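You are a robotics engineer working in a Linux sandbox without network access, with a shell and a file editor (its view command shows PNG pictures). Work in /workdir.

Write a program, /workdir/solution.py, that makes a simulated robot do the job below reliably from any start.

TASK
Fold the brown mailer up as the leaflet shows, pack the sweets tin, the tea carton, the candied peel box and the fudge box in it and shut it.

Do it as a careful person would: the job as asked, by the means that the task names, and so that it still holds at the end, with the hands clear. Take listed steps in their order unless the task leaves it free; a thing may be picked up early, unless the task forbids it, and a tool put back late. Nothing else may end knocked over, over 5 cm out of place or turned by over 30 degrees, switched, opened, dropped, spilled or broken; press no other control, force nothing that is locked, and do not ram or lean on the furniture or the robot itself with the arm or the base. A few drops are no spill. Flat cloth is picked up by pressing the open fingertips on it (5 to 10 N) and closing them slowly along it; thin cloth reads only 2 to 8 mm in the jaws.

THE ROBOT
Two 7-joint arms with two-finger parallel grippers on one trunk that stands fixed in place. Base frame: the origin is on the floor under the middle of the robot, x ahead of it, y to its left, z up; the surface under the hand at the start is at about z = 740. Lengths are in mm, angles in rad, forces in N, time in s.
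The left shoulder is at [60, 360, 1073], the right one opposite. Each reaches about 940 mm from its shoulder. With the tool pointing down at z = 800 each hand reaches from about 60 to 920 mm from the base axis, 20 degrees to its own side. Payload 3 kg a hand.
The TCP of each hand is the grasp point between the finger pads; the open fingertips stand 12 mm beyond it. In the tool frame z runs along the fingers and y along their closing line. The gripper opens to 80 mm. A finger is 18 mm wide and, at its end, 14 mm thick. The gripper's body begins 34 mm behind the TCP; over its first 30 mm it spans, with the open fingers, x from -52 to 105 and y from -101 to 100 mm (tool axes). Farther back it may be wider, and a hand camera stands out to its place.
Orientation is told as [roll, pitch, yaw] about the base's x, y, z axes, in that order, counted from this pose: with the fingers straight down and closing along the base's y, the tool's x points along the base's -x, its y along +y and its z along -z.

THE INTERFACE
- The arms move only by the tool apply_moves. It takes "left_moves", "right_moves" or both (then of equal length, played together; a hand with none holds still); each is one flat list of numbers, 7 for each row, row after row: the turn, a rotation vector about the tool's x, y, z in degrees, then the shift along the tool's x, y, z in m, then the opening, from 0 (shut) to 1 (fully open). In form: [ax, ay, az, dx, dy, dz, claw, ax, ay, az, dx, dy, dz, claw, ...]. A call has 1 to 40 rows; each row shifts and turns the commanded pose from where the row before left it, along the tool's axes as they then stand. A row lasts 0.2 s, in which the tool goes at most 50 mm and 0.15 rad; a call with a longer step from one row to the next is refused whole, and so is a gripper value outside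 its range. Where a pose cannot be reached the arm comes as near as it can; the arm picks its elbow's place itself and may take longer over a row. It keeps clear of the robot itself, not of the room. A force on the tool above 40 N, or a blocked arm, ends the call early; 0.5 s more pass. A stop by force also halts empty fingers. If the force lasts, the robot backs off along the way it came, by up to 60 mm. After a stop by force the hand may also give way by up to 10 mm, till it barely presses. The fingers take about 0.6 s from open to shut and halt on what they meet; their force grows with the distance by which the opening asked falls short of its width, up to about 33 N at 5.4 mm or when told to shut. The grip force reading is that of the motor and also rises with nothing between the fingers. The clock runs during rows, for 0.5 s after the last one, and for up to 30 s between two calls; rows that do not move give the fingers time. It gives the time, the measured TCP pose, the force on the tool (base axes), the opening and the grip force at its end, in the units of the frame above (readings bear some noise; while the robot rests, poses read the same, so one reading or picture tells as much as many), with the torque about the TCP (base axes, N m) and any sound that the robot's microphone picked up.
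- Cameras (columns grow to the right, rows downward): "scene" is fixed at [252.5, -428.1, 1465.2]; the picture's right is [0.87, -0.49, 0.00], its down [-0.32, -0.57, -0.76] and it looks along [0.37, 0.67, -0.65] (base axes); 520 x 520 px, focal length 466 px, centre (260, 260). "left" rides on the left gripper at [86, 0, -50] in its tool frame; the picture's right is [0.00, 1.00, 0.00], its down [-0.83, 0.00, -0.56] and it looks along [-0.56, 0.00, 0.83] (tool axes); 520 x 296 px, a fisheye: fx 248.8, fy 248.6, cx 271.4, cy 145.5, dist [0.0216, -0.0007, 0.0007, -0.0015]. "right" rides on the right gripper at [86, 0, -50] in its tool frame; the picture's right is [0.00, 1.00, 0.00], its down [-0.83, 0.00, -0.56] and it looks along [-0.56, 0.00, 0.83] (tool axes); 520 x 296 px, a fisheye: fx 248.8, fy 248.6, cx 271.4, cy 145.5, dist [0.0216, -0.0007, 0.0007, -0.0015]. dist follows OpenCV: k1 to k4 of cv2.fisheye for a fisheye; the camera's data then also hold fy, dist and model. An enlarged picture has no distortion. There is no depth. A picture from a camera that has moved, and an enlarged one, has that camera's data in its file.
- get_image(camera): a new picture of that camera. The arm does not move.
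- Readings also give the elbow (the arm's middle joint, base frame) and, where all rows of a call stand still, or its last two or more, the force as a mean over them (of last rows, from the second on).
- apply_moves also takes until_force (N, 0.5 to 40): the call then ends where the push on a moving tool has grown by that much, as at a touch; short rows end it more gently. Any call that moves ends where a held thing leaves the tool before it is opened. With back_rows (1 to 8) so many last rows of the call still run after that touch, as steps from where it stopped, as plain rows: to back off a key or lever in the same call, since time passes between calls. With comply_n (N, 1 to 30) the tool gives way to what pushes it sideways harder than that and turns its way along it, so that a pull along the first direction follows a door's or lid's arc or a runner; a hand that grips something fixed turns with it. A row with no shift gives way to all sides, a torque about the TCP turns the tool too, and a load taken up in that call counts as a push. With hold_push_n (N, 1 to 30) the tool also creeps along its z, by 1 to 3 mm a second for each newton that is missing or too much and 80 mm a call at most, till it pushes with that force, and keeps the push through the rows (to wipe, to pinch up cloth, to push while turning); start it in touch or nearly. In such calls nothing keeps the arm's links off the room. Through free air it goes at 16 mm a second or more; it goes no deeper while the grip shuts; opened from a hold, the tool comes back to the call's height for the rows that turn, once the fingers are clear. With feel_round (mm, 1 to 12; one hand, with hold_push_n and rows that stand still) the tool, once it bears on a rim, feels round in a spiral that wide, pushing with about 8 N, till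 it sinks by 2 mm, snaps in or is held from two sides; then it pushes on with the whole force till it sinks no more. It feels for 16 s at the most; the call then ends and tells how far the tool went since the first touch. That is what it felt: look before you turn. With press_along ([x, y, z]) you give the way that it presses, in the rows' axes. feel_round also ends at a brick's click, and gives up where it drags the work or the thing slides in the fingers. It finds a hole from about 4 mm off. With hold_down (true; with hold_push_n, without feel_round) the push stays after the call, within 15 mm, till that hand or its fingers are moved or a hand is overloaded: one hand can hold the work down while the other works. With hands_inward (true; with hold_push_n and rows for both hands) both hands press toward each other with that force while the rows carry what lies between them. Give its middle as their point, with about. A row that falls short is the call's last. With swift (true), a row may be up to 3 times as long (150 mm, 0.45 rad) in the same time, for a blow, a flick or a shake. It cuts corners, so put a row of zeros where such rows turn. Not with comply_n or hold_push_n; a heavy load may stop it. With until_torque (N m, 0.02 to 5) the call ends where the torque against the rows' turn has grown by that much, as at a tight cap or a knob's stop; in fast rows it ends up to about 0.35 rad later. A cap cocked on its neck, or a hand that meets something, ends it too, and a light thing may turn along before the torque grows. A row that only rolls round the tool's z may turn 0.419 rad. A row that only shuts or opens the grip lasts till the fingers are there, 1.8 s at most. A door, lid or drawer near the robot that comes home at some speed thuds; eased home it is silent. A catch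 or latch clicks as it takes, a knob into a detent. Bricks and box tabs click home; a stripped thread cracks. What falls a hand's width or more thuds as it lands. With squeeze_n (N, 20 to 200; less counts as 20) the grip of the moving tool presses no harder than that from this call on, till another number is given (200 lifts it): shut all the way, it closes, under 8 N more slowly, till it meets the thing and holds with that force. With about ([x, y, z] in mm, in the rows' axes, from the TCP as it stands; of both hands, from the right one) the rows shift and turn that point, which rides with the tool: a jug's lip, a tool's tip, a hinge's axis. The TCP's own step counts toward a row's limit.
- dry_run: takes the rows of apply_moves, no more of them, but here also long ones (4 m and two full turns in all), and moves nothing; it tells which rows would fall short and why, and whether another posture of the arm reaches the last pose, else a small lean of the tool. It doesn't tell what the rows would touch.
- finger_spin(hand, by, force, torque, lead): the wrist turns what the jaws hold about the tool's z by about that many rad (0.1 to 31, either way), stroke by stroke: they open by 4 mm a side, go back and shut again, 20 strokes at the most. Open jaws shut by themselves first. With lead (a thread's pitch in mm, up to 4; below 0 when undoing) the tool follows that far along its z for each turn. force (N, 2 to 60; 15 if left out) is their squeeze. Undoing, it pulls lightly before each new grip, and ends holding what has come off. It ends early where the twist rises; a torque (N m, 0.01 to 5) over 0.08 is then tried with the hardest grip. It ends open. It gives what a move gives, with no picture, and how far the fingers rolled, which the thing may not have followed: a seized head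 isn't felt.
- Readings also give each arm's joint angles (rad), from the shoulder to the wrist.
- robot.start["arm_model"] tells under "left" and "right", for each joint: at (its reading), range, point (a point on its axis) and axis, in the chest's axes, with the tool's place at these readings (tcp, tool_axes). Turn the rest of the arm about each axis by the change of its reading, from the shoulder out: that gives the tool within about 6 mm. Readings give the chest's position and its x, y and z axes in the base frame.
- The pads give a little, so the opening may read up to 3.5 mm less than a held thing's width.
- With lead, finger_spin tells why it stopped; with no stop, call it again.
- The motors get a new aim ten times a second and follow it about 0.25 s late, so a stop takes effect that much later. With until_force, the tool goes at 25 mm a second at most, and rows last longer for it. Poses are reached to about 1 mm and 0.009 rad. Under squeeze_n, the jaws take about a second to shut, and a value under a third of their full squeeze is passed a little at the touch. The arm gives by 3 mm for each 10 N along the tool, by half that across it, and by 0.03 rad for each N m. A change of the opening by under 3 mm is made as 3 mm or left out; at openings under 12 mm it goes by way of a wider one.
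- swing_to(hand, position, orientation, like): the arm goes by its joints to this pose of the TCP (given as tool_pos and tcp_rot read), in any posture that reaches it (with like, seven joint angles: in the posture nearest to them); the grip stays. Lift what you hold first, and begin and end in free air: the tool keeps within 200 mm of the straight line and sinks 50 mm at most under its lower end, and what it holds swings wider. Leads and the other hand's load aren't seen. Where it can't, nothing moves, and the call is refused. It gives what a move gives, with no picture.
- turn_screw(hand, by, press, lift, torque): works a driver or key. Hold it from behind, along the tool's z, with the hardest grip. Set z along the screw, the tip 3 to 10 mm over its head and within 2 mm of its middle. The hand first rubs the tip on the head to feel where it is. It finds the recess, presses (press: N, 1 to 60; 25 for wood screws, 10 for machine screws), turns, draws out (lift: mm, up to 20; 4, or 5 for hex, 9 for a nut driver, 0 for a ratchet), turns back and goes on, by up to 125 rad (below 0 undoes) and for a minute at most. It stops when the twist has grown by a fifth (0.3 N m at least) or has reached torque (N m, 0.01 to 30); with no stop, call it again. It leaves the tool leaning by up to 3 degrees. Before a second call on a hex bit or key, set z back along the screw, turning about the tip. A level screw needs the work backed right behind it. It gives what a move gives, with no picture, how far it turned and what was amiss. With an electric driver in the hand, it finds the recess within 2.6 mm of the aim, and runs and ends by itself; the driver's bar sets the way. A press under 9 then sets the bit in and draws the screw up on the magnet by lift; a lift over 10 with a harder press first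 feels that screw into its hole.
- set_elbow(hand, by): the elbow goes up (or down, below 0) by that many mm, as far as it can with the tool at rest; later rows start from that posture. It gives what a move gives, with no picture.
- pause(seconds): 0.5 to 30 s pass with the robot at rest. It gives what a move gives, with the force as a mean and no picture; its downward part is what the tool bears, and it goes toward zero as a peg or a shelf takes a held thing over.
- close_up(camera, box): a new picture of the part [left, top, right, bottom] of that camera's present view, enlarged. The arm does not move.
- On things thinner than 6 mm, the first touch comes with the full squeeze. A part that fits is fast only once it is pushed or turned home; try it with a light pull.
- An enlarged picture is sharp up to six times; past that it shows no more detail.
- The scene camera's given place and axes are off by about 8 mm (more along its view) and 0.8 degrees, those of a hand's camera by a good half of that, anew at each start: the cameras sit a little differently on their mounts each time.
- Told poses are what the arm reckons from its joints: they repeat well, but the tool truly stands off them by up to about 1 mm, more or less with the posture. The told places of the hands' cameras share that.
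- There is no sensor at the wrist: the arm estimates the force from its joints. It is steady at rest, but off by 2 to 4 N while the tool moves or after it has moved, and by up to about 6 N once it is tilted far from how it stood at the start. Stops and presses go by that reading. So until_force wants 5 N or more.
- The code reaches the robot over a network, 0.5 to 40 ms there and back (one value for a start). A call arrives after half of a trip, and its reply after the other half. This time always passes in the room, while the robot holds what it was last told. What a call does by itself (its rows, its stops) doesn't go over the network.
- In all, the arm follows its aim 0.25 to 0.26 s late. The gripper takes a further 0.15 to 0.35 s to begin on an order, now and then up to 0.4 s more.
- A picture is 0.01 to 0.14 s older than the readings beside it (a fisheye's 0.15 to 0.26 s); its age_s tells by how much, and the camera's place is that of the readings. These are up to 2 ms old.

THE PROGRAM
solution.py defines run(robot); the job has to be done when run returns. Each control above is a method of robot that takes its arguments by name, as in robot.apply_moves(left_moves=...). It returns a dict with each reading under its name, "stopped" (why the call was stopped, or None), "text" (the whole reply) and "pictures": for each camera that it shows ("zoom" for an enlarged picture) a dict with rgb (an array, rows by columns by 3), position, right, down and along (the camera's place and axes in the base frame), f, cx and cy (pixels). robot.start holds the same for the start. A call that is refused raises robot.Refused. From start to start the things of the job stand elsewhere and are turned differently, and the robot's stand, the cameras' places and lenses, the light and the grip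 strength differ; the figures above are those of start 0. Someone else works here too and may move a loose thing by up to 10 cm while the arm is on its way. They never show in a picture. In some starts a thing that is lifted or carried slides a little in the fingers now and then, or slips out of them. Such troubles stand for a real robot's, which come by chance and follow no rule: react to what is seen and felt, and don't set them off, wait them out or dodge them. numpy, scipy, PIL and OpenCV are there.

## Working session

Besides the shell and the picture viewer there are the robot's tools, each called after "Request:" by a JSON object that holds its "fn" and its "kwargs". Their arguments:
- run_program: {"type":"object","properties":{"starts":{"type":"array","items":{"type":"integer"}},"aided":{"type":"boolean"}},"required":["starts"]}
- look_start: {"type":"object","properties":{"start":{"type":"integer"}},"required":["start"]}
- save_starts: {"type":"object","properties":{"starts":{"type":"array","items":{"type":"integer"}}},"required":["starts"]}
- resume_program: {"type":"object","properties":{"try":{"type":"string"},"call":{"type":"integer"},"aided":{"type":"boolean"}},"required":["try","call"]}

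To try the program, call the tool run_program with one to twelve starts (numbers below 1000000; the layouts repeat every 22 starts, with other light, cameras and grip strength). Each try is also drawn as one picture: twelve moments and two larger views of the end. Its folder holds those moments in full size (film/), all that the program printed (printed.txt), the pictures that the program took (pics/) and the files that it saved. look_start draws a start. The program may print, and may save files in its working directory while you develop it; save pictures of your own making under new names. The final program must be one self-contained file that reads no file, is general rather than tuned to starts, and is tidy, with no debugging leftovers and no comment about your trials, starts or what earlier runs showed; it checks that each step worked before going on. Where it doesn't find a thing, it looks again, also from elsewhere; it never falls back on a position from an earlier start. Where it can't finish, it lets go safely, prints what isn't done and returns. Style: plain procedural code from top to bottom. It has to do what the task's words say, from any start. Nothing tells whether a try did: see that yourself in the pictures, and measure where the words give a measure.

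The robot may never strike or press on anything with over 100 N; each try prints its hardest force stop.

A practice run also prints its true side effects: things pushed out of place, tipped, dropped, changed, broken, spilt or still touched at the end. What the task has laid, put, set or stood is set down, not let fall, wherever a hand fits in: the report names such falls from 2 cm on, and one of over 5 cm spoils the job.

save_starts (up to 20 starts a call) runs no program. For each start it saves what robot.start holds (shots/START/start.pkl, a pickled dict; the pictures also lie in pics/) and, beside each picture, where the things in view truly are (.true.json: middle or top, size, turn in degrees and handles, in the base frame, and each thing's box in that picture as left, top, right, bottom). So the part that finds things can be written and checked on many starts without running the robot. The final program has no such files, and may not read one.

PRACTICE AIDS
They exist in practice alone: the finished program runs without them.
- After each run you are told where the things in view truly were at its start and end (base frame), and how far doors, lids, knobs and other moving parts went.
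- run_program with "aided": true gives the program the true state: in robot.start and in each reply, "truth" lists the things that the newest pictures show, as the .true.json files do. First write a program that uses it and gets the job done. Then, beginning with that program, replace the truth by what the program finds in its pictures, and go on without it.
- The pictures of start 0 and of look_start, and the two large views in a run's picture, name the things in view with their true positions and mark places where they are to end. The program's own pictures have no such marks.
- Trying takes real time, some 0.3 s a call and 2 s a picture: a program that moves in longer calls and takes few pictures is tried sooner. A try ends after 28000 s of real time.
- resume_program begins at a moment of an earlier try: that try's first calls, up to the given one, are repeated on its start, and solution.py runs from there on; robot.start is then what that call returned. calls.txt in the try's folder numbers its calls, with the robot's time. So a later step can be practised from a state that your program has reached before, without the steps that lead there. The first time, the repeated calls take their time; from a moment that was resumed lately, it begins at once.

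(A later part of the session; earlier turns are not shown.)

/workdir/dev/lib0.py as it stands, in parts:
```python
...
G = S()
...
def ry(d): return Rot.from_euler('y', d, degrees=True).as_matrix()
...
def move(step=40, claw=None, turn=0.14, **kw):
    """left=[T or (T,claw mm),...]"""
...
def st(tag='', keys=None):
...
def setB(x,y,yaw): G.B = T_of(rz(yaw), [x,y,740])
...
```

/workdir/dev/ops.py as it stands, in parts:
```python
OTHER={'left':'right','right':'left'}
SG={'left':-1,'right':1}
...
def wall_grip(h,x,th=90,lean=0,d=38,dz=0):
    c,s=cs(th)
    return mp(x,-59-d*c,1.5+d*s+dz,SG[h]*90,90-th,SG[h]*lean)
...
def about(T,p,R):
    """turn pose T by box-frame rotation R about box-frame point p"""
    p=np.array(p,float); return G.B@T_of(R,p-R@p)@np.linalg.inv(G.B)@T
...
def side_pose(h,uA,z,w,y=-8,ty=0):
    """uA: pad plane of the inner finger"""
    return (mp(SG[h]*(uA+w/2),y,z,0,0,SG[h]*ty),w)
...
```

Request:
{"fn": "resume_program", "kwargs": {"try": "017_start2", "call": 14, "aided": true}}

```text
start 2: the program ran to its end; ended at 86 s after 34 calls; force stops 0; side effects: gift box front is still touched; picture: runs/021_start2/film.png
truly, at the start (base frame, mm): brown mailer middle [563.0, 153.0, 741.0], turned -95.0 degrees; sweets tin middle [544.0, 437.0, 750.0], turned -1.0 degrees; brown mailer inside top [567.0, 153.0, 743.0], turned -95.0 degrees; tea carton middle [644.0, 496.0, 750.0], turned 43.0 degrees; candied peel box middle [753.0, 469.0, 749.0], turned 83.0 degrees; fudge box middle [745.0, 365.0, 750.0], turned 179.0 degrees; brown mailer right wall top middle [549.0, -6.0, 741.0], turned to 0.0 degrees (shut 90.0, open 0.0); brown mailer right outer wall middle [552.0, 29.0, 741.0], turned to -0.0 degrees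 (shut 90.0, open 0.0); brown mailer right inner wall middle [546.0, -40.0, 741.0], turned to 0.0 degrees (shut 90.0, open 0.0); brown mailer right back ear middle [642.0, 30.0, 741.0], turned to 0.0 degrees (shut 90.0, open 0.0); brown mailer left inner wall middle [581.0, 347.0, 741.0], turned to 0.0 degrees (shut 90.0, open 0.0); brown mailer right front ear middle [464.0, 46.0, 741.0], turned to -0.0 degrees (shut 90.0, open 0.0); holder side middle [567.0, -185.0, 766.0], turned -90.0 degrees; brown mailer left wall top middle [578.0, 313.0, 741.0], turned to 0.0 degrees (shut 90.0, open 0.0); brown mailer left front ear middle [485.0, 277.0, 741.0], turned to -0.0 degrees (shut 90.0, open 0.0); brown mailer right lid wing middle [733.0, 32.0, 741.0], turned to 0.0 degrees (shut 90.0, open 0.0)
truly, at the end (base frame, mm): brown mailer middle [565.0, 153.0, 742.0], turned -94.0 degrees; brown mailer inside top [569.0, 153.0, 743.0], turned -94.0 degrees; tea carton middle [644.0, 496.0, 750.0], turned 43.0 degrees; candied peel box middle [753.0, 469.0, 749.0], turned 83.0 degrees; fudge box middle [745.0, 365.0, 750.0], turned 179.0 degrees; brown mailer front wall middle [506.0, 157.0, 773.0], turned to 89.5 degrees (shut 90.0, open 0.0); brown mailer left front ear middle [538.0, 243.0, 772.0], turned to 95.6 degrees (shut 90.0, open 0.0); brown mailer right front ear middle [498.0, 41.0, 772.0], turned to -0.7 degrees (shut 90.0, open 0.0); brown mailer left outer wall middle [574.0, 278.0, 742.0], turned to 0.5 degrees (shut 90.0, open 0.0); brown mailer right outer wall middle [557.0, 29.0, 742.0], turned to 0.3 degrees (shut 90.0, open 0.0); brown mailer left wall top middle [576.0, 313.0, 742.0], turned to -0.0 degrees (shut 90.0, open 0.0); brown mailer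 right wall top middle [554.0, -6.0, 742.0], turned to 1.1 degrees (shut 90.0, open 0.0); brown mailer left back ear middle [662.0, 263.0, 742.0], turned to 0.9 degrees (shut 90.0, open 0.0); brown mailer left inner wall middle [578.0, 347.0, 743.0], turned to -0.0 degrees (shut 90.0, open 0.0); brown mailer back wall middle [656.0, 147.0, 742.0], turned to -0.0 degrees (shut 90.0, open 0.0); brown mailer right inner wall middle [552.0, -40.0, 743.0], turned to 0.3 degrees (shut 90.0, open 0.0)
truly, parts that move: brown mailer right wall top turns from 90 (shut) to 0 (open) degrees: 0 at the start, 0 to 2.1 on the way, 1.1 at the end; brown mailer right outer wall turns from 90 (shut) to 0 (open) degrees: -0 at the start, -0 to 2.5 on the way, 0.3 at the end; brown mailer right inner wall turns from 90 (shut) to 0 (open) degrees: 0 at the start, 0 to 0.3 on the way, 0.3 at the end; brown mailer right back ear turns from 90 (shut) to 0 (open) degrees: 0 at the start, 0 to 0.1 on the way, 0.1 at the end; brown mailer left inner wall turns from 90 (shut) to 0 (open) degrees: 0 at the start, 0 to 0 on the way, -0 at the end; brown mailer right front ear turns from 90 (shut) to 0 (open) degrees: -0 at the start, -9.8 to -0 on the way, -0.7 at the end; brown mailer left wall top turns from 90 (shut) to 0 (open) degrees: 0 at the start, 0 to 0 on the way, -0 at the end; brown mailer left front ear turns from 90 (shut) to 0 (open) degrees: -0 at the start, -0.7 to 172 on the way, 95.6 at the end
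 -59.3  44.1] F[1 1 1] o2.8/30 fw=90 rfe=-1 lfe=-1 M[0. 0. 2.] -94/0
[press] t=51.5 |l [-259.4  -59.7  229.5] F[0 0 0] o80.0/0 |r [ 39.3 -59.   44.1] F[3 1 6] o2.8/30 fw=90 rfe=-1 lfe=-1 M[0. 0. 2.] -94/0
[ear0] t=54.1 |l [-122.8  -85.8   28.1] F[ 0 -1  1] o0.0/21 |r [ 39.  -58.8  44. ] F[-1  1  7] o2.8/30 lfe=-1 fw=90 rfe=-1 M[-1.  -0.1  2. ] -94/0
[ear1] t=57.2 |l [-66. -25.  28.] F[-4  2  1] o0.0/21 |r [ 40.4 -59.4  43.9] F[ 3 -2  6] o2.8/30 lfe=172 fw=89 rfe=-1 M[0. 0. 2.] -93/0
[ear2] t=63.1 |l [-108.   -26.2   27.4] F[-1 -1  2] o0.0/21 |r [ 39.6 -58.5  44.2] F[ 1 -1  6] o2.8/30 lfe=100 fw=90 rfe=-1 M[-0.1  1.   2. ] -94/0
[rolled] t=67.5 |l [-243.9   -9.6   44.9] F[-1 -1  2] o0.0/20 |r [ 48.8 -59.1  51.3] F[1 0 4] o3.0/30 fw=90 rfe=-1 row=2 lfe=100 rwt=2 M[ 7.   0.5 12. ] -94/5
[engaged] t=69.9 |l [-214.1   -9.9   64.4] F[0 0 0] o0.0/21 |r [ 39.8 -58.9  43.7] F[2 1 3] o2.8/30 fw=90 rfe=-1 low=0 lfe=100 rwt=1 lbe=1 M[0.9 1.1 2. ] -94/0
[raised] t=72.7 |l [-106.1  -10.2   94.7] F[0 1 0] o43.9/0 |r [ 39.8 -58.7  43.6] F[1 0 5] o2.8/30 fw=90 rfe=-1 lfe=100 low=0 rwt=1 lbe=1 M[0.9 1.1 2. ] -94/0
[over] t=74.6 |l [-76.2  -9.9  69.8] F[-1  0  0] o43.9/0 |r [ 39.8 -59.   43.5] F[1 1 6] o2.8/30 fw=90 lfe=100 rfe=-1 low=0 lbe=1 rwt=1 M[-0.1  1.   1. ] -94/0
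[down] t=76.2 |l [-76.5 -10.3  45.1] F[-1  0  1] o43.9/0 |r [ 39.6 -59.3  43.5] F[2 2 4] o2.8/30 lfe=100 fw=90 low=0 rfe=-1 lbe=1 rwt=1 M[0. 0. 2.] -94/0
[down2] t=77.5 |l [-88.2 -10.2  26.5] F[ 0 -1  1] o43.9/0 |r [ 39.3 -59.2  43.5] F[-1  2  4] o2.8/30 lfe=100 fw=90 low=0 rfe=-1 lbe=1 rwt=1 M[0. 0. 2.] -94/0
[w30] t=79.1 |l [-88.3 -10.2  26.7] F[ 0 -1  1] o29.9/0 |r [ 39.3 -59.2  43.5] F[0 1 5] o2.8/30 lfe=100 fw=90 low=0 rfe=-1 lbe=1 rwt=1 M[0. 0. 2.] -94/0
[w20] t=80.4 |l [-88.3 -10.3  26.7] F[ 0 -1  1] o20.0/0 |r [ 39.4 -59.3  43.5] F[0 2 4] o2.8/30 lfe=100 fw=90 low=0 rfe=-1 lbe=1 rwt=1 M[0. 0. 2.] -94/0
[w14] t=81.8 |l [-88.3 -10.3  26.8] F[ 0 -1  1] o14.0/0 |r [ 39.4 -59.2  43.5] F[2 1 5] o2.8/30 lfe=97 fw=90 low=0 rfe=-1 lbe=1 rwt=1 M[0. 0. 2.] -94/0
[w9] t=83.3 |l [-88.3 -10.4  26.9] F[ 0 -1  1] o9.9/0 |r [ 39.4 -59.3  43.5] F[1 0 5] o2.8/30 lfe=96 fw=90 low=0 rfe=-1 lbe=1 rwt=1 M[0. 0. 2.] -94/0
[open] t=84.9 |l [-88.3 -10.5  26.9] F[ 0 -1  1] o29.9/0 |r [ 39.4 -59.3  43.5] F[0 1 5] o2.8/30 lfe=96 fw=90 low=0 rfe=-1 lbe=1 rwt=1 M[0. 0. 2.] -94/0
[away] t=86.2 |l [-88.3  -9.7  89.4] F[-1  0  0] o29.9/0 |r [ 39.4 -59.3  43.5] F[2 1 4] o2.8/30 fw=90 lfe=96 rfe=-1 low=0 rwt=1 lbe=1 M[0. 0. 2.] -94/0
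```

```bash
cd /workdir && ls && ls dev && cat dev/lib0.py
```

```text
__pycache__
dev
pics
runs
shots
solution.py
start0
e1.py
e10.py
e11.py
e2.py
e3.py
e4.py
e5.py
e6.py
e7.py
e8.py
e9.py
lib0.py
mk.sh
ops.py
rect.py
top.py
import numpy as np, time, pickle
from scipy.spatial.transform import Rotation as Rot
from PIL import Image
np.set_printoptions(precision=1, suppress=True, linewidth=200)
R0 = np.diag([-1., 1., -1.])
class S: pass
class Abort(Exception): pass
G = S()
def T_of(R, p):
    T = np.eye(4); T[:3,:3] = R; T[:3,3] = p; return T
def meas(h, r=None):
    r = r or G.r
    return T_of(Rot.from_euler('xyz', r[h+'_tcp_rot']).as_matrix() @ R0, r[h+'_tool_pos'])
def init(robot):
    G.robot = robot; G.r = robot.start
    G.cmd = {h: meas(h) for h in ('left','right')}
    G.claw = {h: float(np.clip(G.r[h+'_opening']/80,0,1)) for h in ('left','right')}
def rz(d): return Rot.from_euler('z', d, degrees=True).as_matrix()
def ry(d): return Rot.from_euler('y', d, degrees=True).as_matrix()
def rx(d): return Rot.from_euler('x', d, degrees=True).as_matrix()
def interp(A, B, t):
    rv = Rot.from_matrix(A[:3,:3].T @ B[:3,:3]).as_rotvec()
    return T_of(A[:3,:3] @ Rot.from_rotvec(rv*t).as_matrix(), A[:3,3]*(1-t)+B[:3,3]*t)
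def nsteps(A, B, step, turn=0.14):
    a = np.linalg.norm(Rot.from_matrix(A[:3,:3].T @ B[:3,:3]).as_rotvec())
    return max(1, int(np.ceil(max(np.linalg.norm(A[:3,3]-B[:3,3])/step, a/turn)-1e-6)))
def row(A, B, claw):
    D = np.linalg.inv(A) @ B
    return list(np.degrees(Rot.from_matrix(D[:3,:3]).as_rotvec())) + list(D[:3,3]/1000) + [float(claw)]
def move(step=40, claw=None, turn=0.14, **kw):
    """left=[T or (T,claw mm),...]"""
    paths = {h: kw.pop(h) for h in ('left','right') if h in kw}
    paths = {h: (p if isinstance(p, list) else [p]) for h, p in paths.items()}
    if claw is not None:
        for h in paths: G.claw[h] = (claw[h] if isinstance(claw, dict) else claw)/80
    n = max(len(p) for p in paths.values())
    seq = {h: [(G.cmd[h], G.claw[h])] for h in paths}
    for i in range(n):
        goal = {}
        for h in paths:
            g = paths[h][min(i,len(paths[h])-1)]
            goal[h] = (g[0], g[1]/80) if isinstance(g, tuple) else (g, seq[h][-1][1])
        k = max(nsteps(seq[h][-1][0], goal[h][0], step, turn) for h in paths)
        for h in paths:
            A,c = seq[h][-1]
            seq[h] += [(interp(A, goal[h][0], (j+1)/k), float(np.clip(c+(goal[h][1]-c)*(j+1)/k,0,1))) for j in range(k)]
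    m = len(next(iter(seq.values())))-1
    for a in range(0, m, 40):
        b = min(m, a+40)
        args = {h+'_moves': [float(v) for j in range(a,b) for v in row(seq[h][j][0], seq[h][j+1][0], seq[h][j+1][1])] for h in paths}
        G.r = G.robot.apply_moves(**args, **kw); G.n+=1
        for h in paths: G.cmd[h], G.claw[h] = seq[h][b]
        ex=[l for l in G.r['text'].split('\n') if l and not l.startswith(('clock','left_','right_','chest','left joints','right joints'))]
        if ex and not G.r['stopped']: print('   NOTE', ex)
        if G.r['stopped']:
            print('STOPPED', G.r['stopped'], ex)
            for h in G.cmd: G.cmd[h] = meas(h)
            if 'limit' in G.r['stopped'] or 'block' in G.r['stopped']: st('fail'); raise Abort()
            break
        for h in paths:
            e = meas(h)[:3,3]-G.cmd[h][:3,3]
            if np.linalg.norm(e) > 5+0.35*np.linalg.norm(G.r[h+'_force']):
                print('SHORT', h, e); st('fail'); raise Abort()
    return G.r
G.n=0
def truth(name, r=None):
    for t in (r or G.r).get('truth', []):
        if t['name'] == name: return t
def angles(r=None):
    return {t['name'][13:]: t['now'] for t in (r or G.r).get('truth', []) if 'now' in t and t['name'].startswith('brown')}
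def show(tag=''):
    r = G.r
    s = f"[{tag}] t={r['clock']}"
    for h in ('left','right'):
        s += f" | {h[0]} err {meas(h)[:3,3]-G.cmd[h][:3,3]} F {np.array(r[h+'_force'])} o {r[h+'_opening']}"
    print(s)
def mp(x, y, z, yaw=0, tx=0, ty=0):
    """fingertip middle at box-frame x,y,z; yaw 0 = camera toward -y of box, fingers closing along box x"""
    R = rx(tx) @ ry(ty) @ rz(yaw+90) @ R0
    return G.B @ T_of(R, np.array([x,y,z]) - 12*R[:,2])
def tip(h):
    return (np.linalg.inv(G.B) @ meas(h) @ [0,0,12,1])[:3]
def st(tag='', keys=None):
    r = G.r; s = f"[{tag}] t={r['clock']}"
    for h in ('left','right'):
        if tip(h)[2]<230 or h in getattr(G,'show',()): s += f" |{h[0]} {tip(h)} F{np.round(G.B[:3,:3].T@np.array(r[h+'_force'])).astype(int)} o{r[h+'_opening']:.1f}/{r[h+'_gripper_force']:.0f}"
    a = angles()
    s += ' '+' '.join(f"{''.join(w[0] for w in k.split())}={v:.0f}" for k,v in a.items() if abs(v)>0.4)
    m = truth('brown mailer')
    if m: s += f" M{(np.linalg.inv(G.B)@(m['centre']+[1]))[:3]} {m['yaw']:.0f}/{m['tilt']}"
    print(s)
def setB(x,y,yaw): G.B = T_of(rz(yaw), [x,y,740])
def proj(c,P):
    d=np.array(P)-np.array(c['position']); return c['f']*(d@c['right'])/(d@c['along'])+c['cx'], c['f']*(d@c['down'])/(d@c['along'])+c['cy']
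G.ims=[]
def snap(x=0,y=0,z=30,w=90):
    sc = G.sc; u,v = proj(sc,(G.B@[x,y,z,1])[:3])
    u=np.clip(u,w,520-w); v=np.clip(v,w,520-w)
    G.ims.append(G.robot.close_up(camera='scene', box=[int(u-w),int(v-w),int(u+w),int(v+w)])['pictures']['zoom']['rgb'])
def sheet(name='sheet.png', n=3):
    ims=list(G.ims)
    while len(ims)%n: ims.append(np.zeros_like(ims[0]))
    Image.fromarray(np.vstack([np.hstack(ims[i:i+n]) for i in range(0,len(ims),n)])).save(name)
def cs(a): return np.cos(np.radians(a)), np.sin(np.radians(a))
def dry(**paths):
    args={}
    for h,p in paths.items():
        seq=[G.cmd[h]]+(p if isinstance(p,list) else [p])
        args[h+'_moves']=[float(v) for j in range(len(seq)-1) for v in row(seq[j],seq[j+1],G.claw[h])]
    return G.robot.dry_run(**args)

def run(robot):
    init(robot); G.sc=robot.start['pictures'].get('scene') or robot.get_image(camera='scene')['pictures']['scene']
    try: main(robot)
    except Abort: print('aborted')
    if G.ims: sheet()
def trueB():
    m=truth('brown mailer'); yaw=m['yaw']; c=np.array(m['centre'][:2])
    setB(c[0],c[1],yaw)
```

```bash
cd /workdir && cat dev/ops.py && cat dev/e11.py && cat runs/021_start2/calls.txt | tail -60
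```

```text
OTHER={'left':'right','right':'left'}
SG={'left':-1,'right':1}
def ang(name):
    return angles().get(name)
def look():
    G.robot.get_image(camera='scene'); 
def up(h,dz):
    T=G.cmd[h].copy(); T[2,3]+=dz; return T
def back(h,d,T=None):
    return (G.cmd[h] if T is None else T)@T_of(np.eye(3),[0,0,-d])
def park(h,z=230):
    return mp(SG[h]*260,-60,z,SG[h]*60)
def wall_grip(h,x,th=90,lean=0,d=38,dz=0):
    c,s=cs(th)
    return mp(x,-59-d*c,1.5+d*s+dz,SG[h]*90,90-th,SG[h]*lean)
def edge(th,L=61.5):
    c,sn=cs(th); return -59-L*c-1.5*sn, 1.5+L*sn-1.5*c
def front_lift(H='left'):
    L=OTHER[H]; s=SG[H]
    hold=lambda dz,dy=0: mp(s*60,45+dy,3+9*np.sin(np.radians(25))+dz,s*90,0,s*25)
    pin=lambda y,z: mp(-s*60,y-14,z,-s*90)
    move(**{H:hold(80),L:pin(-126,80)},claw={H:80,L:0})
    move(**{H:hold(5),L:pin(-126,5)},step=20)
    move(**{H:hold(-10,-2),L:pin(-126,-3)},step=2.5); st('hold')
    z0=tip(L)[2]
    move(**{L:[pin(-126,z0-0.8),pin(-120.5,z0-0.8),pin(-120.5+8,z0-2)],H:[hold(-10,-2),hold(-10,-2),hold(-10,-5)]},step=1.5); st('pre')
    for ths in ((5,10,15,20),(25,30,35),(40,45,50)):
        P=[]
        for th in ths:
            ye,ze=edge(th,61.5-np.interp(th,(0,50),(8,6)))
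            P.append(pin(ye,z0-1.5+ze))
        move(**{L:P},step=5); st(f'th{th}')
    move(**{L:[pin(-112,45),pin(-128,35),pin(-128,3)],H:hold(-8,-2)},step=15); st('rel')
    P=[]
    for th in (10,15,20,30,40,50,60,70,80,88):
        ye,ze=edge(th); P.append(pin(ye+np.interp(th,(10,40,90),(2,4,4)),z0+max(2,ze-12)))
    move(**{L:P},step=6); st(f'th{th}')
    move(**{L:pin(-112,55)},step=15); st('rel')
    move(**{H:hold(30),L:pin(-125,100)},step=20); st('up')
    move(**{H:[hold(150),park(H)],L:pin(-100,150)})
def front_twist(h,th0,x):
    if th0<45: raise Abort()
    g=lambda th,dz=0: wall_grip(h,x,th,0,38,dz)
    move(**{h:[back(h,70,g(th0)),g(th0)]},claw=40,step=25); st('at')
    move(**{h:[g(th0)]*4},claw=0); st('grip')
    move(**{h:[g(90,-1.5),g(105,-1.5),g(114,-1.5)]},turn=0.08); st('twist')
    move(**{h:[g(100,-1),g(90,0)]},turn=0.08); st('back')
    move(**{h:[g(90)]*3},claw=40); st('open')
def about(T,p,R):
    """turn pose T by box-frame rotation R about box-frame point p"""
    p=np.array(p,float); return G.B@T_of(R,p-R@p)@np.linalg.inv(G.B)@T
def rep(tag,*names):
    a=angles(); print(tag,G.r['clock'],{n:a.get(n) for n in names})
def ear_pose(h,al,sy,rho=38,z=28,tx=0,lean=10):
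    s=SG[h]; c,sn=cs(al)
    e=np.array([c,-sy*sn]); n=np.array([sn,sy*c])
    p=np.array([90,sy*59])+rho*e+(1.5+9*abs(n[0])+14*abs(n[1]))*n
    return mp(s*p[0],p[1],z,s*90,tx,s*lean)
def front_ear(h,top=150):
    P=lambda al: ear_pose(h,al,-1,tx=10*min(1,max(al,0)/90))
    move(**{h:[back(h,70,P(-12)),P(-12)]},claw=0,step=30); st('ear0')
    move(**{h:[P(a) for a in np.arange(0,top+1,15)]},step=12); st('ear1')
    G.r=G.robot.pause(seconds=4)
    move(**{h:[P(top-20),P(top-45),P(top-70),up(h,0)@np.eye(4)][:3]},step=15); st('ear2')
    move(**{h:back(h,70)})
def side_pose(h,uA,z,w,y=-8,ty=0):
    """uA: pad plane of the inner finger"""
    return (mp(SG[h]*(uA+w/2),y,z,0,0,SG[h]*ty),w)
def side_wall(h,hold):
    H=OTHER[h]; s=SG[h]
    A=lambda u,z,w=0,**k: side_pose(h,u,z,w,**k)
    rolled=about(hold,[-s*93,0,0],ry(-s*11))
    move(**{h:[A(245,120),A(245,45)],H:rolled},step=30); st('rolled')
    move(**{h:[A(232,45),A(225,52),A(215,65)],H:[rolled,about(hold,[-s*93,0,0],ry(-s*5)),hold]},step=5); st('engaged')
    snap(s*150,0,40,w=60)
    move(**{h:[A(195,78),A(160,95,20),A(120,100,44),A(85,95,44)]},step=12); st('raised')
    move(**{h:[A(62,85,44),A(55,70,44)]},step=8); st('over')
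    snap(s*90,0,40,w=60)
    move(**{h:[A(55,45,44)]},step=6); st('down')
    move(**{h:[A(67.5,27,44)]},step=6); st('down2')
    snap(s*90,0,40,w=60)
    for w in (30,20,14,9):
        move(**{h:[A(89.5-w/2,27,w)]*3}); st(f'w{w}')
    snap(s*90,0,40,w=60)
    move(**{h:[A(89.5-15,27,30)]*3}); st('open')
    move(**{h:[A(89.5-15,90,30)]},step=20); st('away')
def main(robot):
    setB(566,153,-94)
    hold=lambda dz,dy=0: mp(-60,112+dy,3+9*np.sin(np.radians(25))+dz,-90,0,-25)
    pin=lambda y,z: mp(60,y-14,z,90)
    def P(th,r=50):
        c,s=cs(th); return pin(-59-r*c-1.5*s,1.5+r*s-1.5*c)
    move(left=[hold(80),hold(4)],right=[pin(-130,100),pin(-125,25)],claw={'left':80,'right':0},step=30)
    move(left=[hold(0),hold(-6,-3)],step=2)
    robot.get_image(camera='right'); st('a')
    def arc(a,b,P=P): return [P(t) for t in np.linspace(a,b,int(abs(b-a)/15)+2)]
    move(right=arc(60,146),step=12); st('over')
    G.r=robot.pause(seconds=5)
    move(right=arc(146,70)+[pin(-90,100)],step=20); st('rel')
    move(left=[hold(40),park('left')]); trueB()
    g=lambda dz=0: wall_grip('right',40,90,25,42,dz)
    move(right=[back('right',60,g()),g()],claw=40,step=25)
    move(right=[g()]*4,claw=0); st('grip')
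    move(right=[g(-3)],step=2); st('press')
    snap(-120,-50,30,w=40)
    front_ear('left')
    side_wall('left',g(-3))
    snap(-90,0,40,w=60)
1 2.9 s apply_moves
2 3.0 s get_image
3 5.7 s apply_moves
4 7.0 s apply_moves
5 8.9 s apply_moves
6 11.9 s apply_moves
7 13.4 s apply_moves
8 14.5 s apply_moves
9 15.7 s apply_moves
10 17.6 s apply_moves
11 21.7 s apply_moves
12 23.0 s apply_moves
13 24.9 s apply_moves
14 27.2 s apply_moves
15 27.3 s get_image
16 30.4 s apply_moves
17 32.2 s apply_moves
18 32.2 s get_image
19 36.0 s apply_moves
20 41.5 s pause
21 44.2 s apply_moves
22 46.7 s apply_moves
23 48.6 s apply_moves
24 50.6 s apply_moves
25 51.5 s apply_moves
26 51.5 s close_up
27 54.1 s apply_moves
28 57.2 s apply_moves
29 61.8 s pause
30 63.1 s apply_moves
31 64.0 s apply_moves
32 67.5 s apply_moves
33 69.9 s apply_moves
34 69.9 s close_up
35 72.7 s apply_moves
36 74.6 s apply_moves
37 74.6 s close_up
38 76.2 s apply_moves
39 77.5 s apply_moves
40 77.5 s close_up
41 79.1 s apply_moves
42 80.4 s apply_moves
43 81.8 s apply_moves
44 83.3 s apply_moves
45 83.3 s close_up
46 84.9 s apply_moves
47 86.2 s apply_moves
48 86.2 s close_up
```

View /workdir/runs/003_start1/leaf.png

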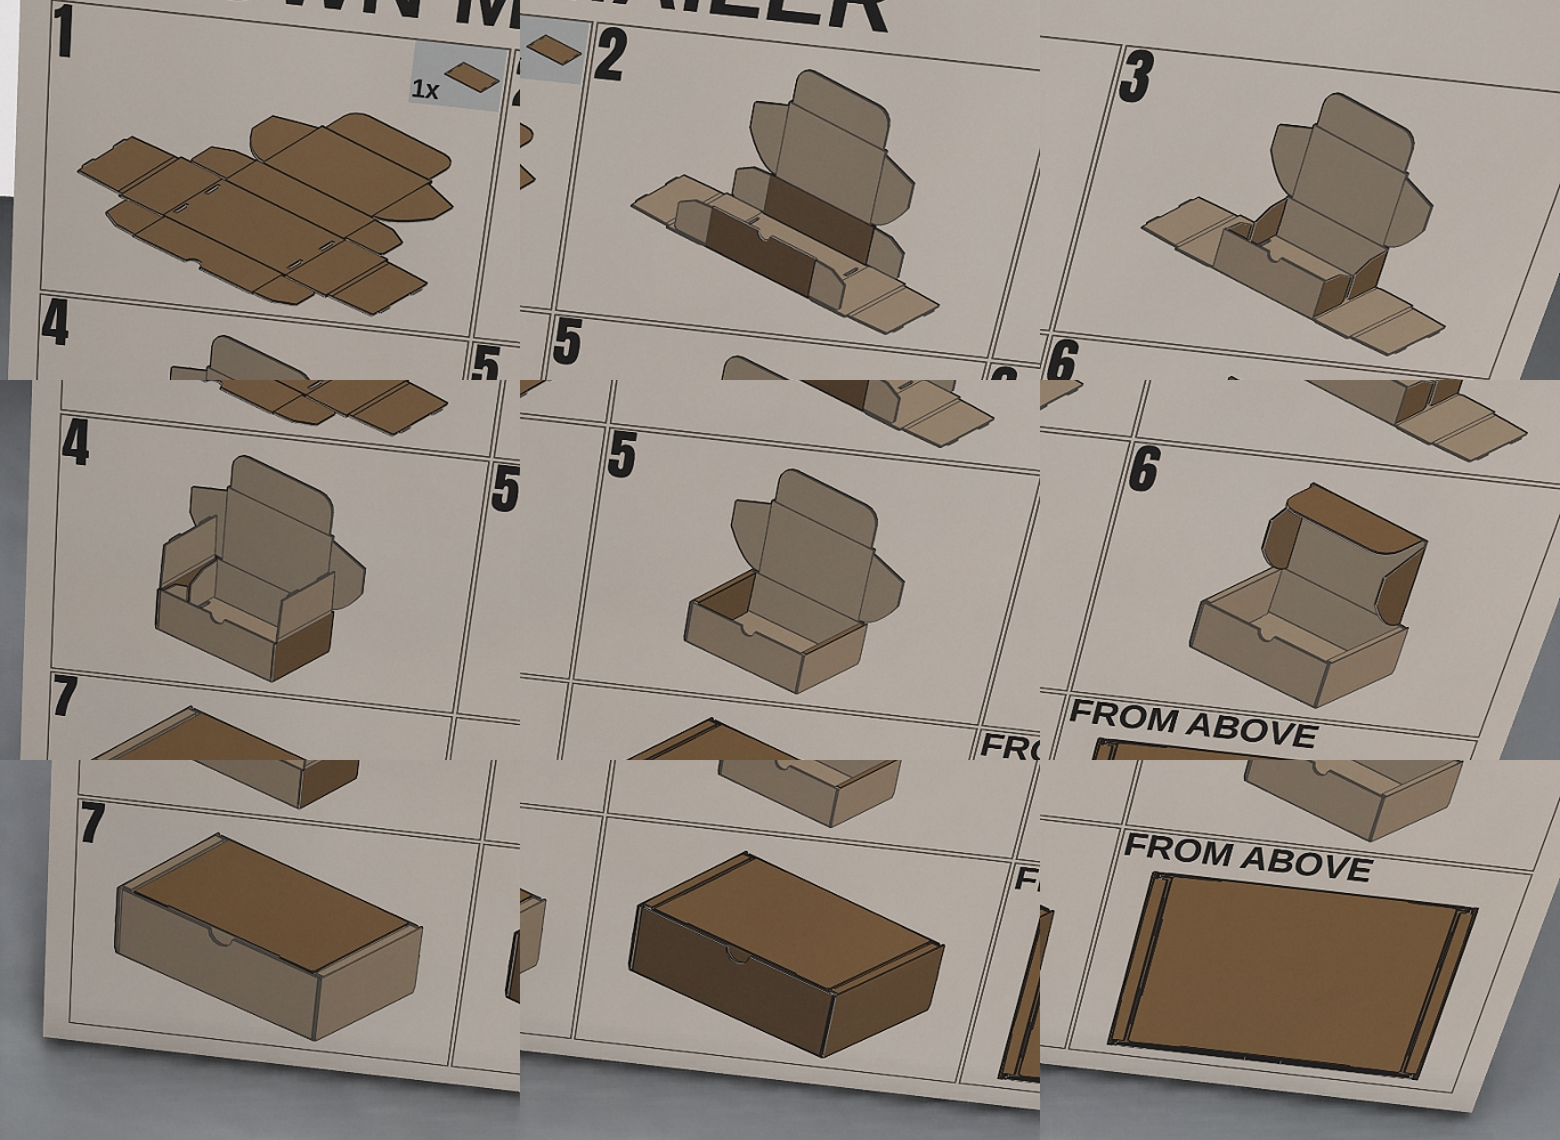

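```bash
cd /workdir && ls runs/021_start2 runs/021_start2/film && cat runs/021_start2/printed.txt | cut -c1-220
```

```text
runs/021_start2:
calls.txt
film
film.png
pics
printed.txt
sheet.png
solution.py

runs/021_start2/film:
00_25s.png
01_27s.png
02_36s.png
03_41s.png
04_47s.png
05_54s.png
06_62s.png
07_68s.png
08_73s.png
09_79s.png
10_85s.png
11_86s.png
[a] t=32.2 |l [-59.5 110.2   6.8] F[ 2  0 15] o79.8/0 |r [  60.  -138.7   26.2] F[0 0 0] o0.0/24 fw=40 M[0. 0. 2.] -94/0
[over] t=36.0 |l [-59.5 110.3   6.8] F[ 1  0 15] o79.8/0 |r [ 59.1 -34.1  36. ] F[ 1 -5  6] o0.0/23 rfe=-7 fw=139 M[0. 0. 1.] -94/0
[rel] t=44.2 |l [-59.5 110.3   6.8] F[ 1 -1 16] o79.8/0 |r [  59.8 -104.7  101.2] F[0 1 0] o0.0/23 rfe=-1 fw=81 M[0. 0. 2.] -94/0
[grip] t=50.6 |l [-259.4  -59.6  229.4] F[0 0 0] o80.0/0 |r [ 39.7 -59.3  44.1] F[1 1 1] o2.8/30 fw=90 rfe=-1 lfe=-1 M[0. 0. 2.] -94/0
[press] t=51.5 |l [-259.4  -59.7  229.5] F[0 0 0] o80.0/0 |r [ 39.3 -59.   44.1] F[3 1 6] o2.8/30 fw=90 rfe=-1 lfe=-1 M[0. 0. 2.] -94/0
[ear0] t=54.1 |l [-122.8  -85.8   28.1] F[ 0 -1  1] o0.0/21 |r [ 39.  -58.8  44. ] F[-1  1  7] o2.8/30 lfe=-1 fw=90 rfe=-1 M[-1.  -0.1  2. ] -94/0
[ear1] t=57.2 |l [-66. -25.  28.] F[-4  2  1] o0.0/21 |r [ 40.4 -59.4  43.9] F[ 3 -2  6] o2.8/30 lfe=172 fw=89 rfe=-1 M[0. 0. 2.] -93/0
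[ear2] t=63.1 |l [-108.   -26.2   27.4] F[-1 -1  2] o0.0/21 |r [ 39.6 -58.5  44.2] F[ 1 -1  6] o2.8/30 lfe=100 fw=90 rfe=-1 M[-0.1  1.   2. ] -94/0
[rolled] t=67.5 |l [-243.9   -9.6   44.9] F[-1 -1  2] o0.0/20 |r [ 48.8 -59.1  51.3] F[1 0 4] o3.0/30 fw=90 rfe=-1 row=2 lfe=100 rwt=2 M[ 7.   0.5 12. ] -94/5
[engaged] t=69.9 |l [-214.1   -9.9   64.4] F[0 0 0] o0.0/21 |r [ 39.8 -58.9  43.7] F[2 1 3] o2.8/30 fw=90 rfe=-1 low=0 lfe=100 rwt=1 lbe=1 M[0.9 1.1 2. ] -94/0
[raised] t=72.7 |l [-106.1  -10.2   94.7] F[0 1 0] o43.9/0 |r [ 39.8 -58.7  43.6] F[1 0 5] o2.8/30 fw=90 rfe=-1 lfe=100 low=0 rwt=1 lbe=1 M[0.9 1.1 2. ] -94/0
[over] t=74.6 |l [-76.2  -9.9  69.8] F[-1  0  0] o43.9/0 |r [ 39.8 -59.   43.5] F[1 1 6] o2.8/30 fw=90 lfe=100 rfe=-1 low=0 lbe=1 rwt=1 M[-0.1  1.   1. ] -94/0
[down] t=76.2 |l [-76.5 -10.3  45.1] F[-1  0  1] o43.9/0 |r [ 39.6 -59.3  43.5] F[2 2 4] o2.8/30 lfe=100 fw=90 low=0 rfe=-1 lbe=1 rwt=1 M[0. 0. 2.] -94/0
[down2] t=77.5 |l [-88.2 -10.2  26.5] F[ 0 -1  1] o43.9/0 |r [ 39.3 -59.2  43.5] F[-1  2  4] o2.8/30 lfe=100 fw=90 low=0 rfe=-1 lbe=1 rwt=1 M[0. 0. 2.] -94/0
[w30] t=79.1 |l [-88.3 -10.2  26.7] F[ 0 -1  1] o29.9/0 |r [ 39.3 -59.2  43.5] F[0 1 5] o2.8/30 lfe=100 fw=90 low=0 rfe=-1 lbe=1 rwt=1 M[0. 0. 2.] -94/0
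[w20] t=80.4 |l [-88.3 -10.3  26.7] F[ 0 -1  1] o20.0/0 |r [ 39.4 -59.3  43.5] F[0 2 4] o2.8/30 lfe=100 fw=90 low=0 rfe=-1 lbe=1 rwt=1 M[0. 0. 2.] -94/0
[w14] t=81.8 |l [-88.3 -10.3  26.8] F[ 0 -1  1] o14.0/0 |r [ 39.4 -59.2  43.5] F[2 1 5] o2.8/30 lfe=97 fw=90 low=0 rfe=-1 lbe=1 rwt=1 M[0. 0. 2.] -94/0
[w9] t=83.3 |l [-88.3 -10.4  26.9] F[ 0 -1  1] o9.9/0 |r [ 39.4 -59.3  43.5] F[1 0 5] o2.8/30 lfe=96 fw=90 low=0 rfe=-1 lbe=1 rwt=1 M[0. 0. 2.] -94/0
[open] t=84.9 |l [-88.3 -10.5  26.9] F[ 0 -1  1] o29.9/0 |r [ 39.4 -59.3  43.5] F[0 1 5] o2.8/30 lfe=96 fw=90 low=0 rfe=-1 lbe=1 rwt=1 M[0. 0. 2.] -94/0
[away] t=86.2 |l [-88.3  -9.7  89.4] F[-1  0  0] o29.9/0 |r [ 39.4 -59.3  43.5] F[2 1 4] o2.8/30 fw=90 lfe=96 rfe=-1 low=0 rwt=1 lbe=1 M[0. 0. 2.] -94/0
```

View /workdir/runs/021_start2/sheet.png

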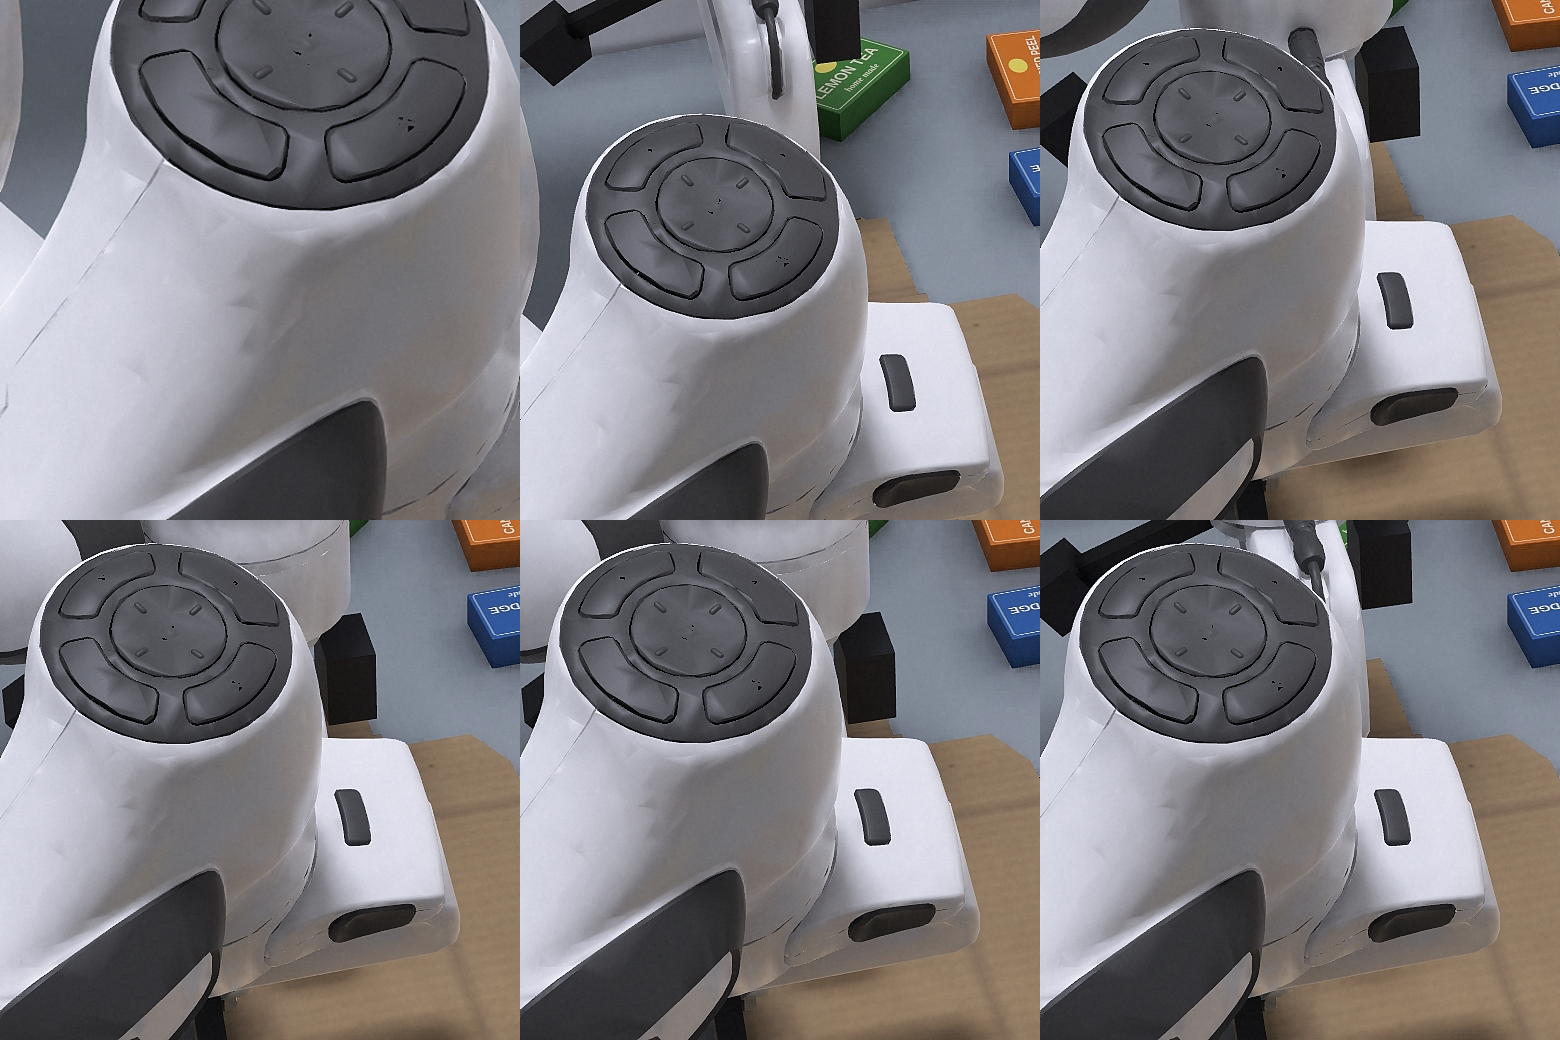

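```bash
cd /workdir && cat dev/mk.sh && python - <<'E'
import re
s=open('dev/ops.py').read()
i=s.index('def side_wall')
s=s[:i]+'''def cam(h):
    G.r=G.robot.get_image(camera=h); im=G.r['pictures'][h]['rgb']
    G.ims.append(np.vstack([im,np.zeros((520-296,520,3),np.uint8)]) if any(i.shape[0]==520 for i in G.ims) else im)
def side_wall(h,hold):
    H=OTHER[h]; s=SG[h]
    A=lambda u,z,w=0,**k: side_pose(h,u,z,w,**k)
    rolled=about(hold,[-s*93,0,0],ry(-s*14))
    move(**{h:[A(250,120),A(250,8,ty=15)],H:rolled},step=30); cam(H); st('rolled')
    move(**{h:[A(232,8,ty=15),A(222,14,ty=15),A(210,30,ty=15)],H:[rolled,about(hold,[-s*93,0,0],ry(-s*8)),hold]},step=5); cam(H); st('engaged')
    move(**{h:[A(190,45,ty=10),A(160,65,10),A(130,85,44)]},step=12); cam(H); st('half')
    move(**{h:[A(105,90,44),A(85,88,44)]},step=12); cam(H); st('raised')
    move(**{h:[A(62,80,44),A(55,70,44)]},step=8); cam(H); st('over')
    move(**{h:[A(55,45,44)]},step=6); cam(H); st('down')
    move(**{h:[A(67.5,27,44)]},step=6); cam(H); st('down2')
    for w in (30,20,14,9):
        move(**{h:[A(89.5-w/2,27,w)]*3}); st(f'w{w}')
    cam(H)
    move(**{h:[A(89.5-15,27,30)]*3}); st('open')
    move(**{h:[A(89.5-15,90,30)]},step=20); cam(H); st('away')
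'''
open('dev/ops.py','w').write(s)
E
cat > dev/e12.py <<'E'
def main(robot):
    setB(566,153,-94)
    g=lambda dz=0: wall_grip('right',40,90,25,42,dz)
    G.cmd['right']=g(-3); G.claw={'left':0,'right':0}
    side_wall('left',g(-3))
    print(G.r['truth'])
E
sh dev/mk.sh lib0.py ops.py e12.py; ls -la solution.py
```

```text
#!/bin/bash
cd /workdir/dev; cat "$@" > ../solution.py; python3 -m py_compile ../solution.py
-rw-r--r-- 1 agent agent 10316 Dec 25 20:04 solution.py
```

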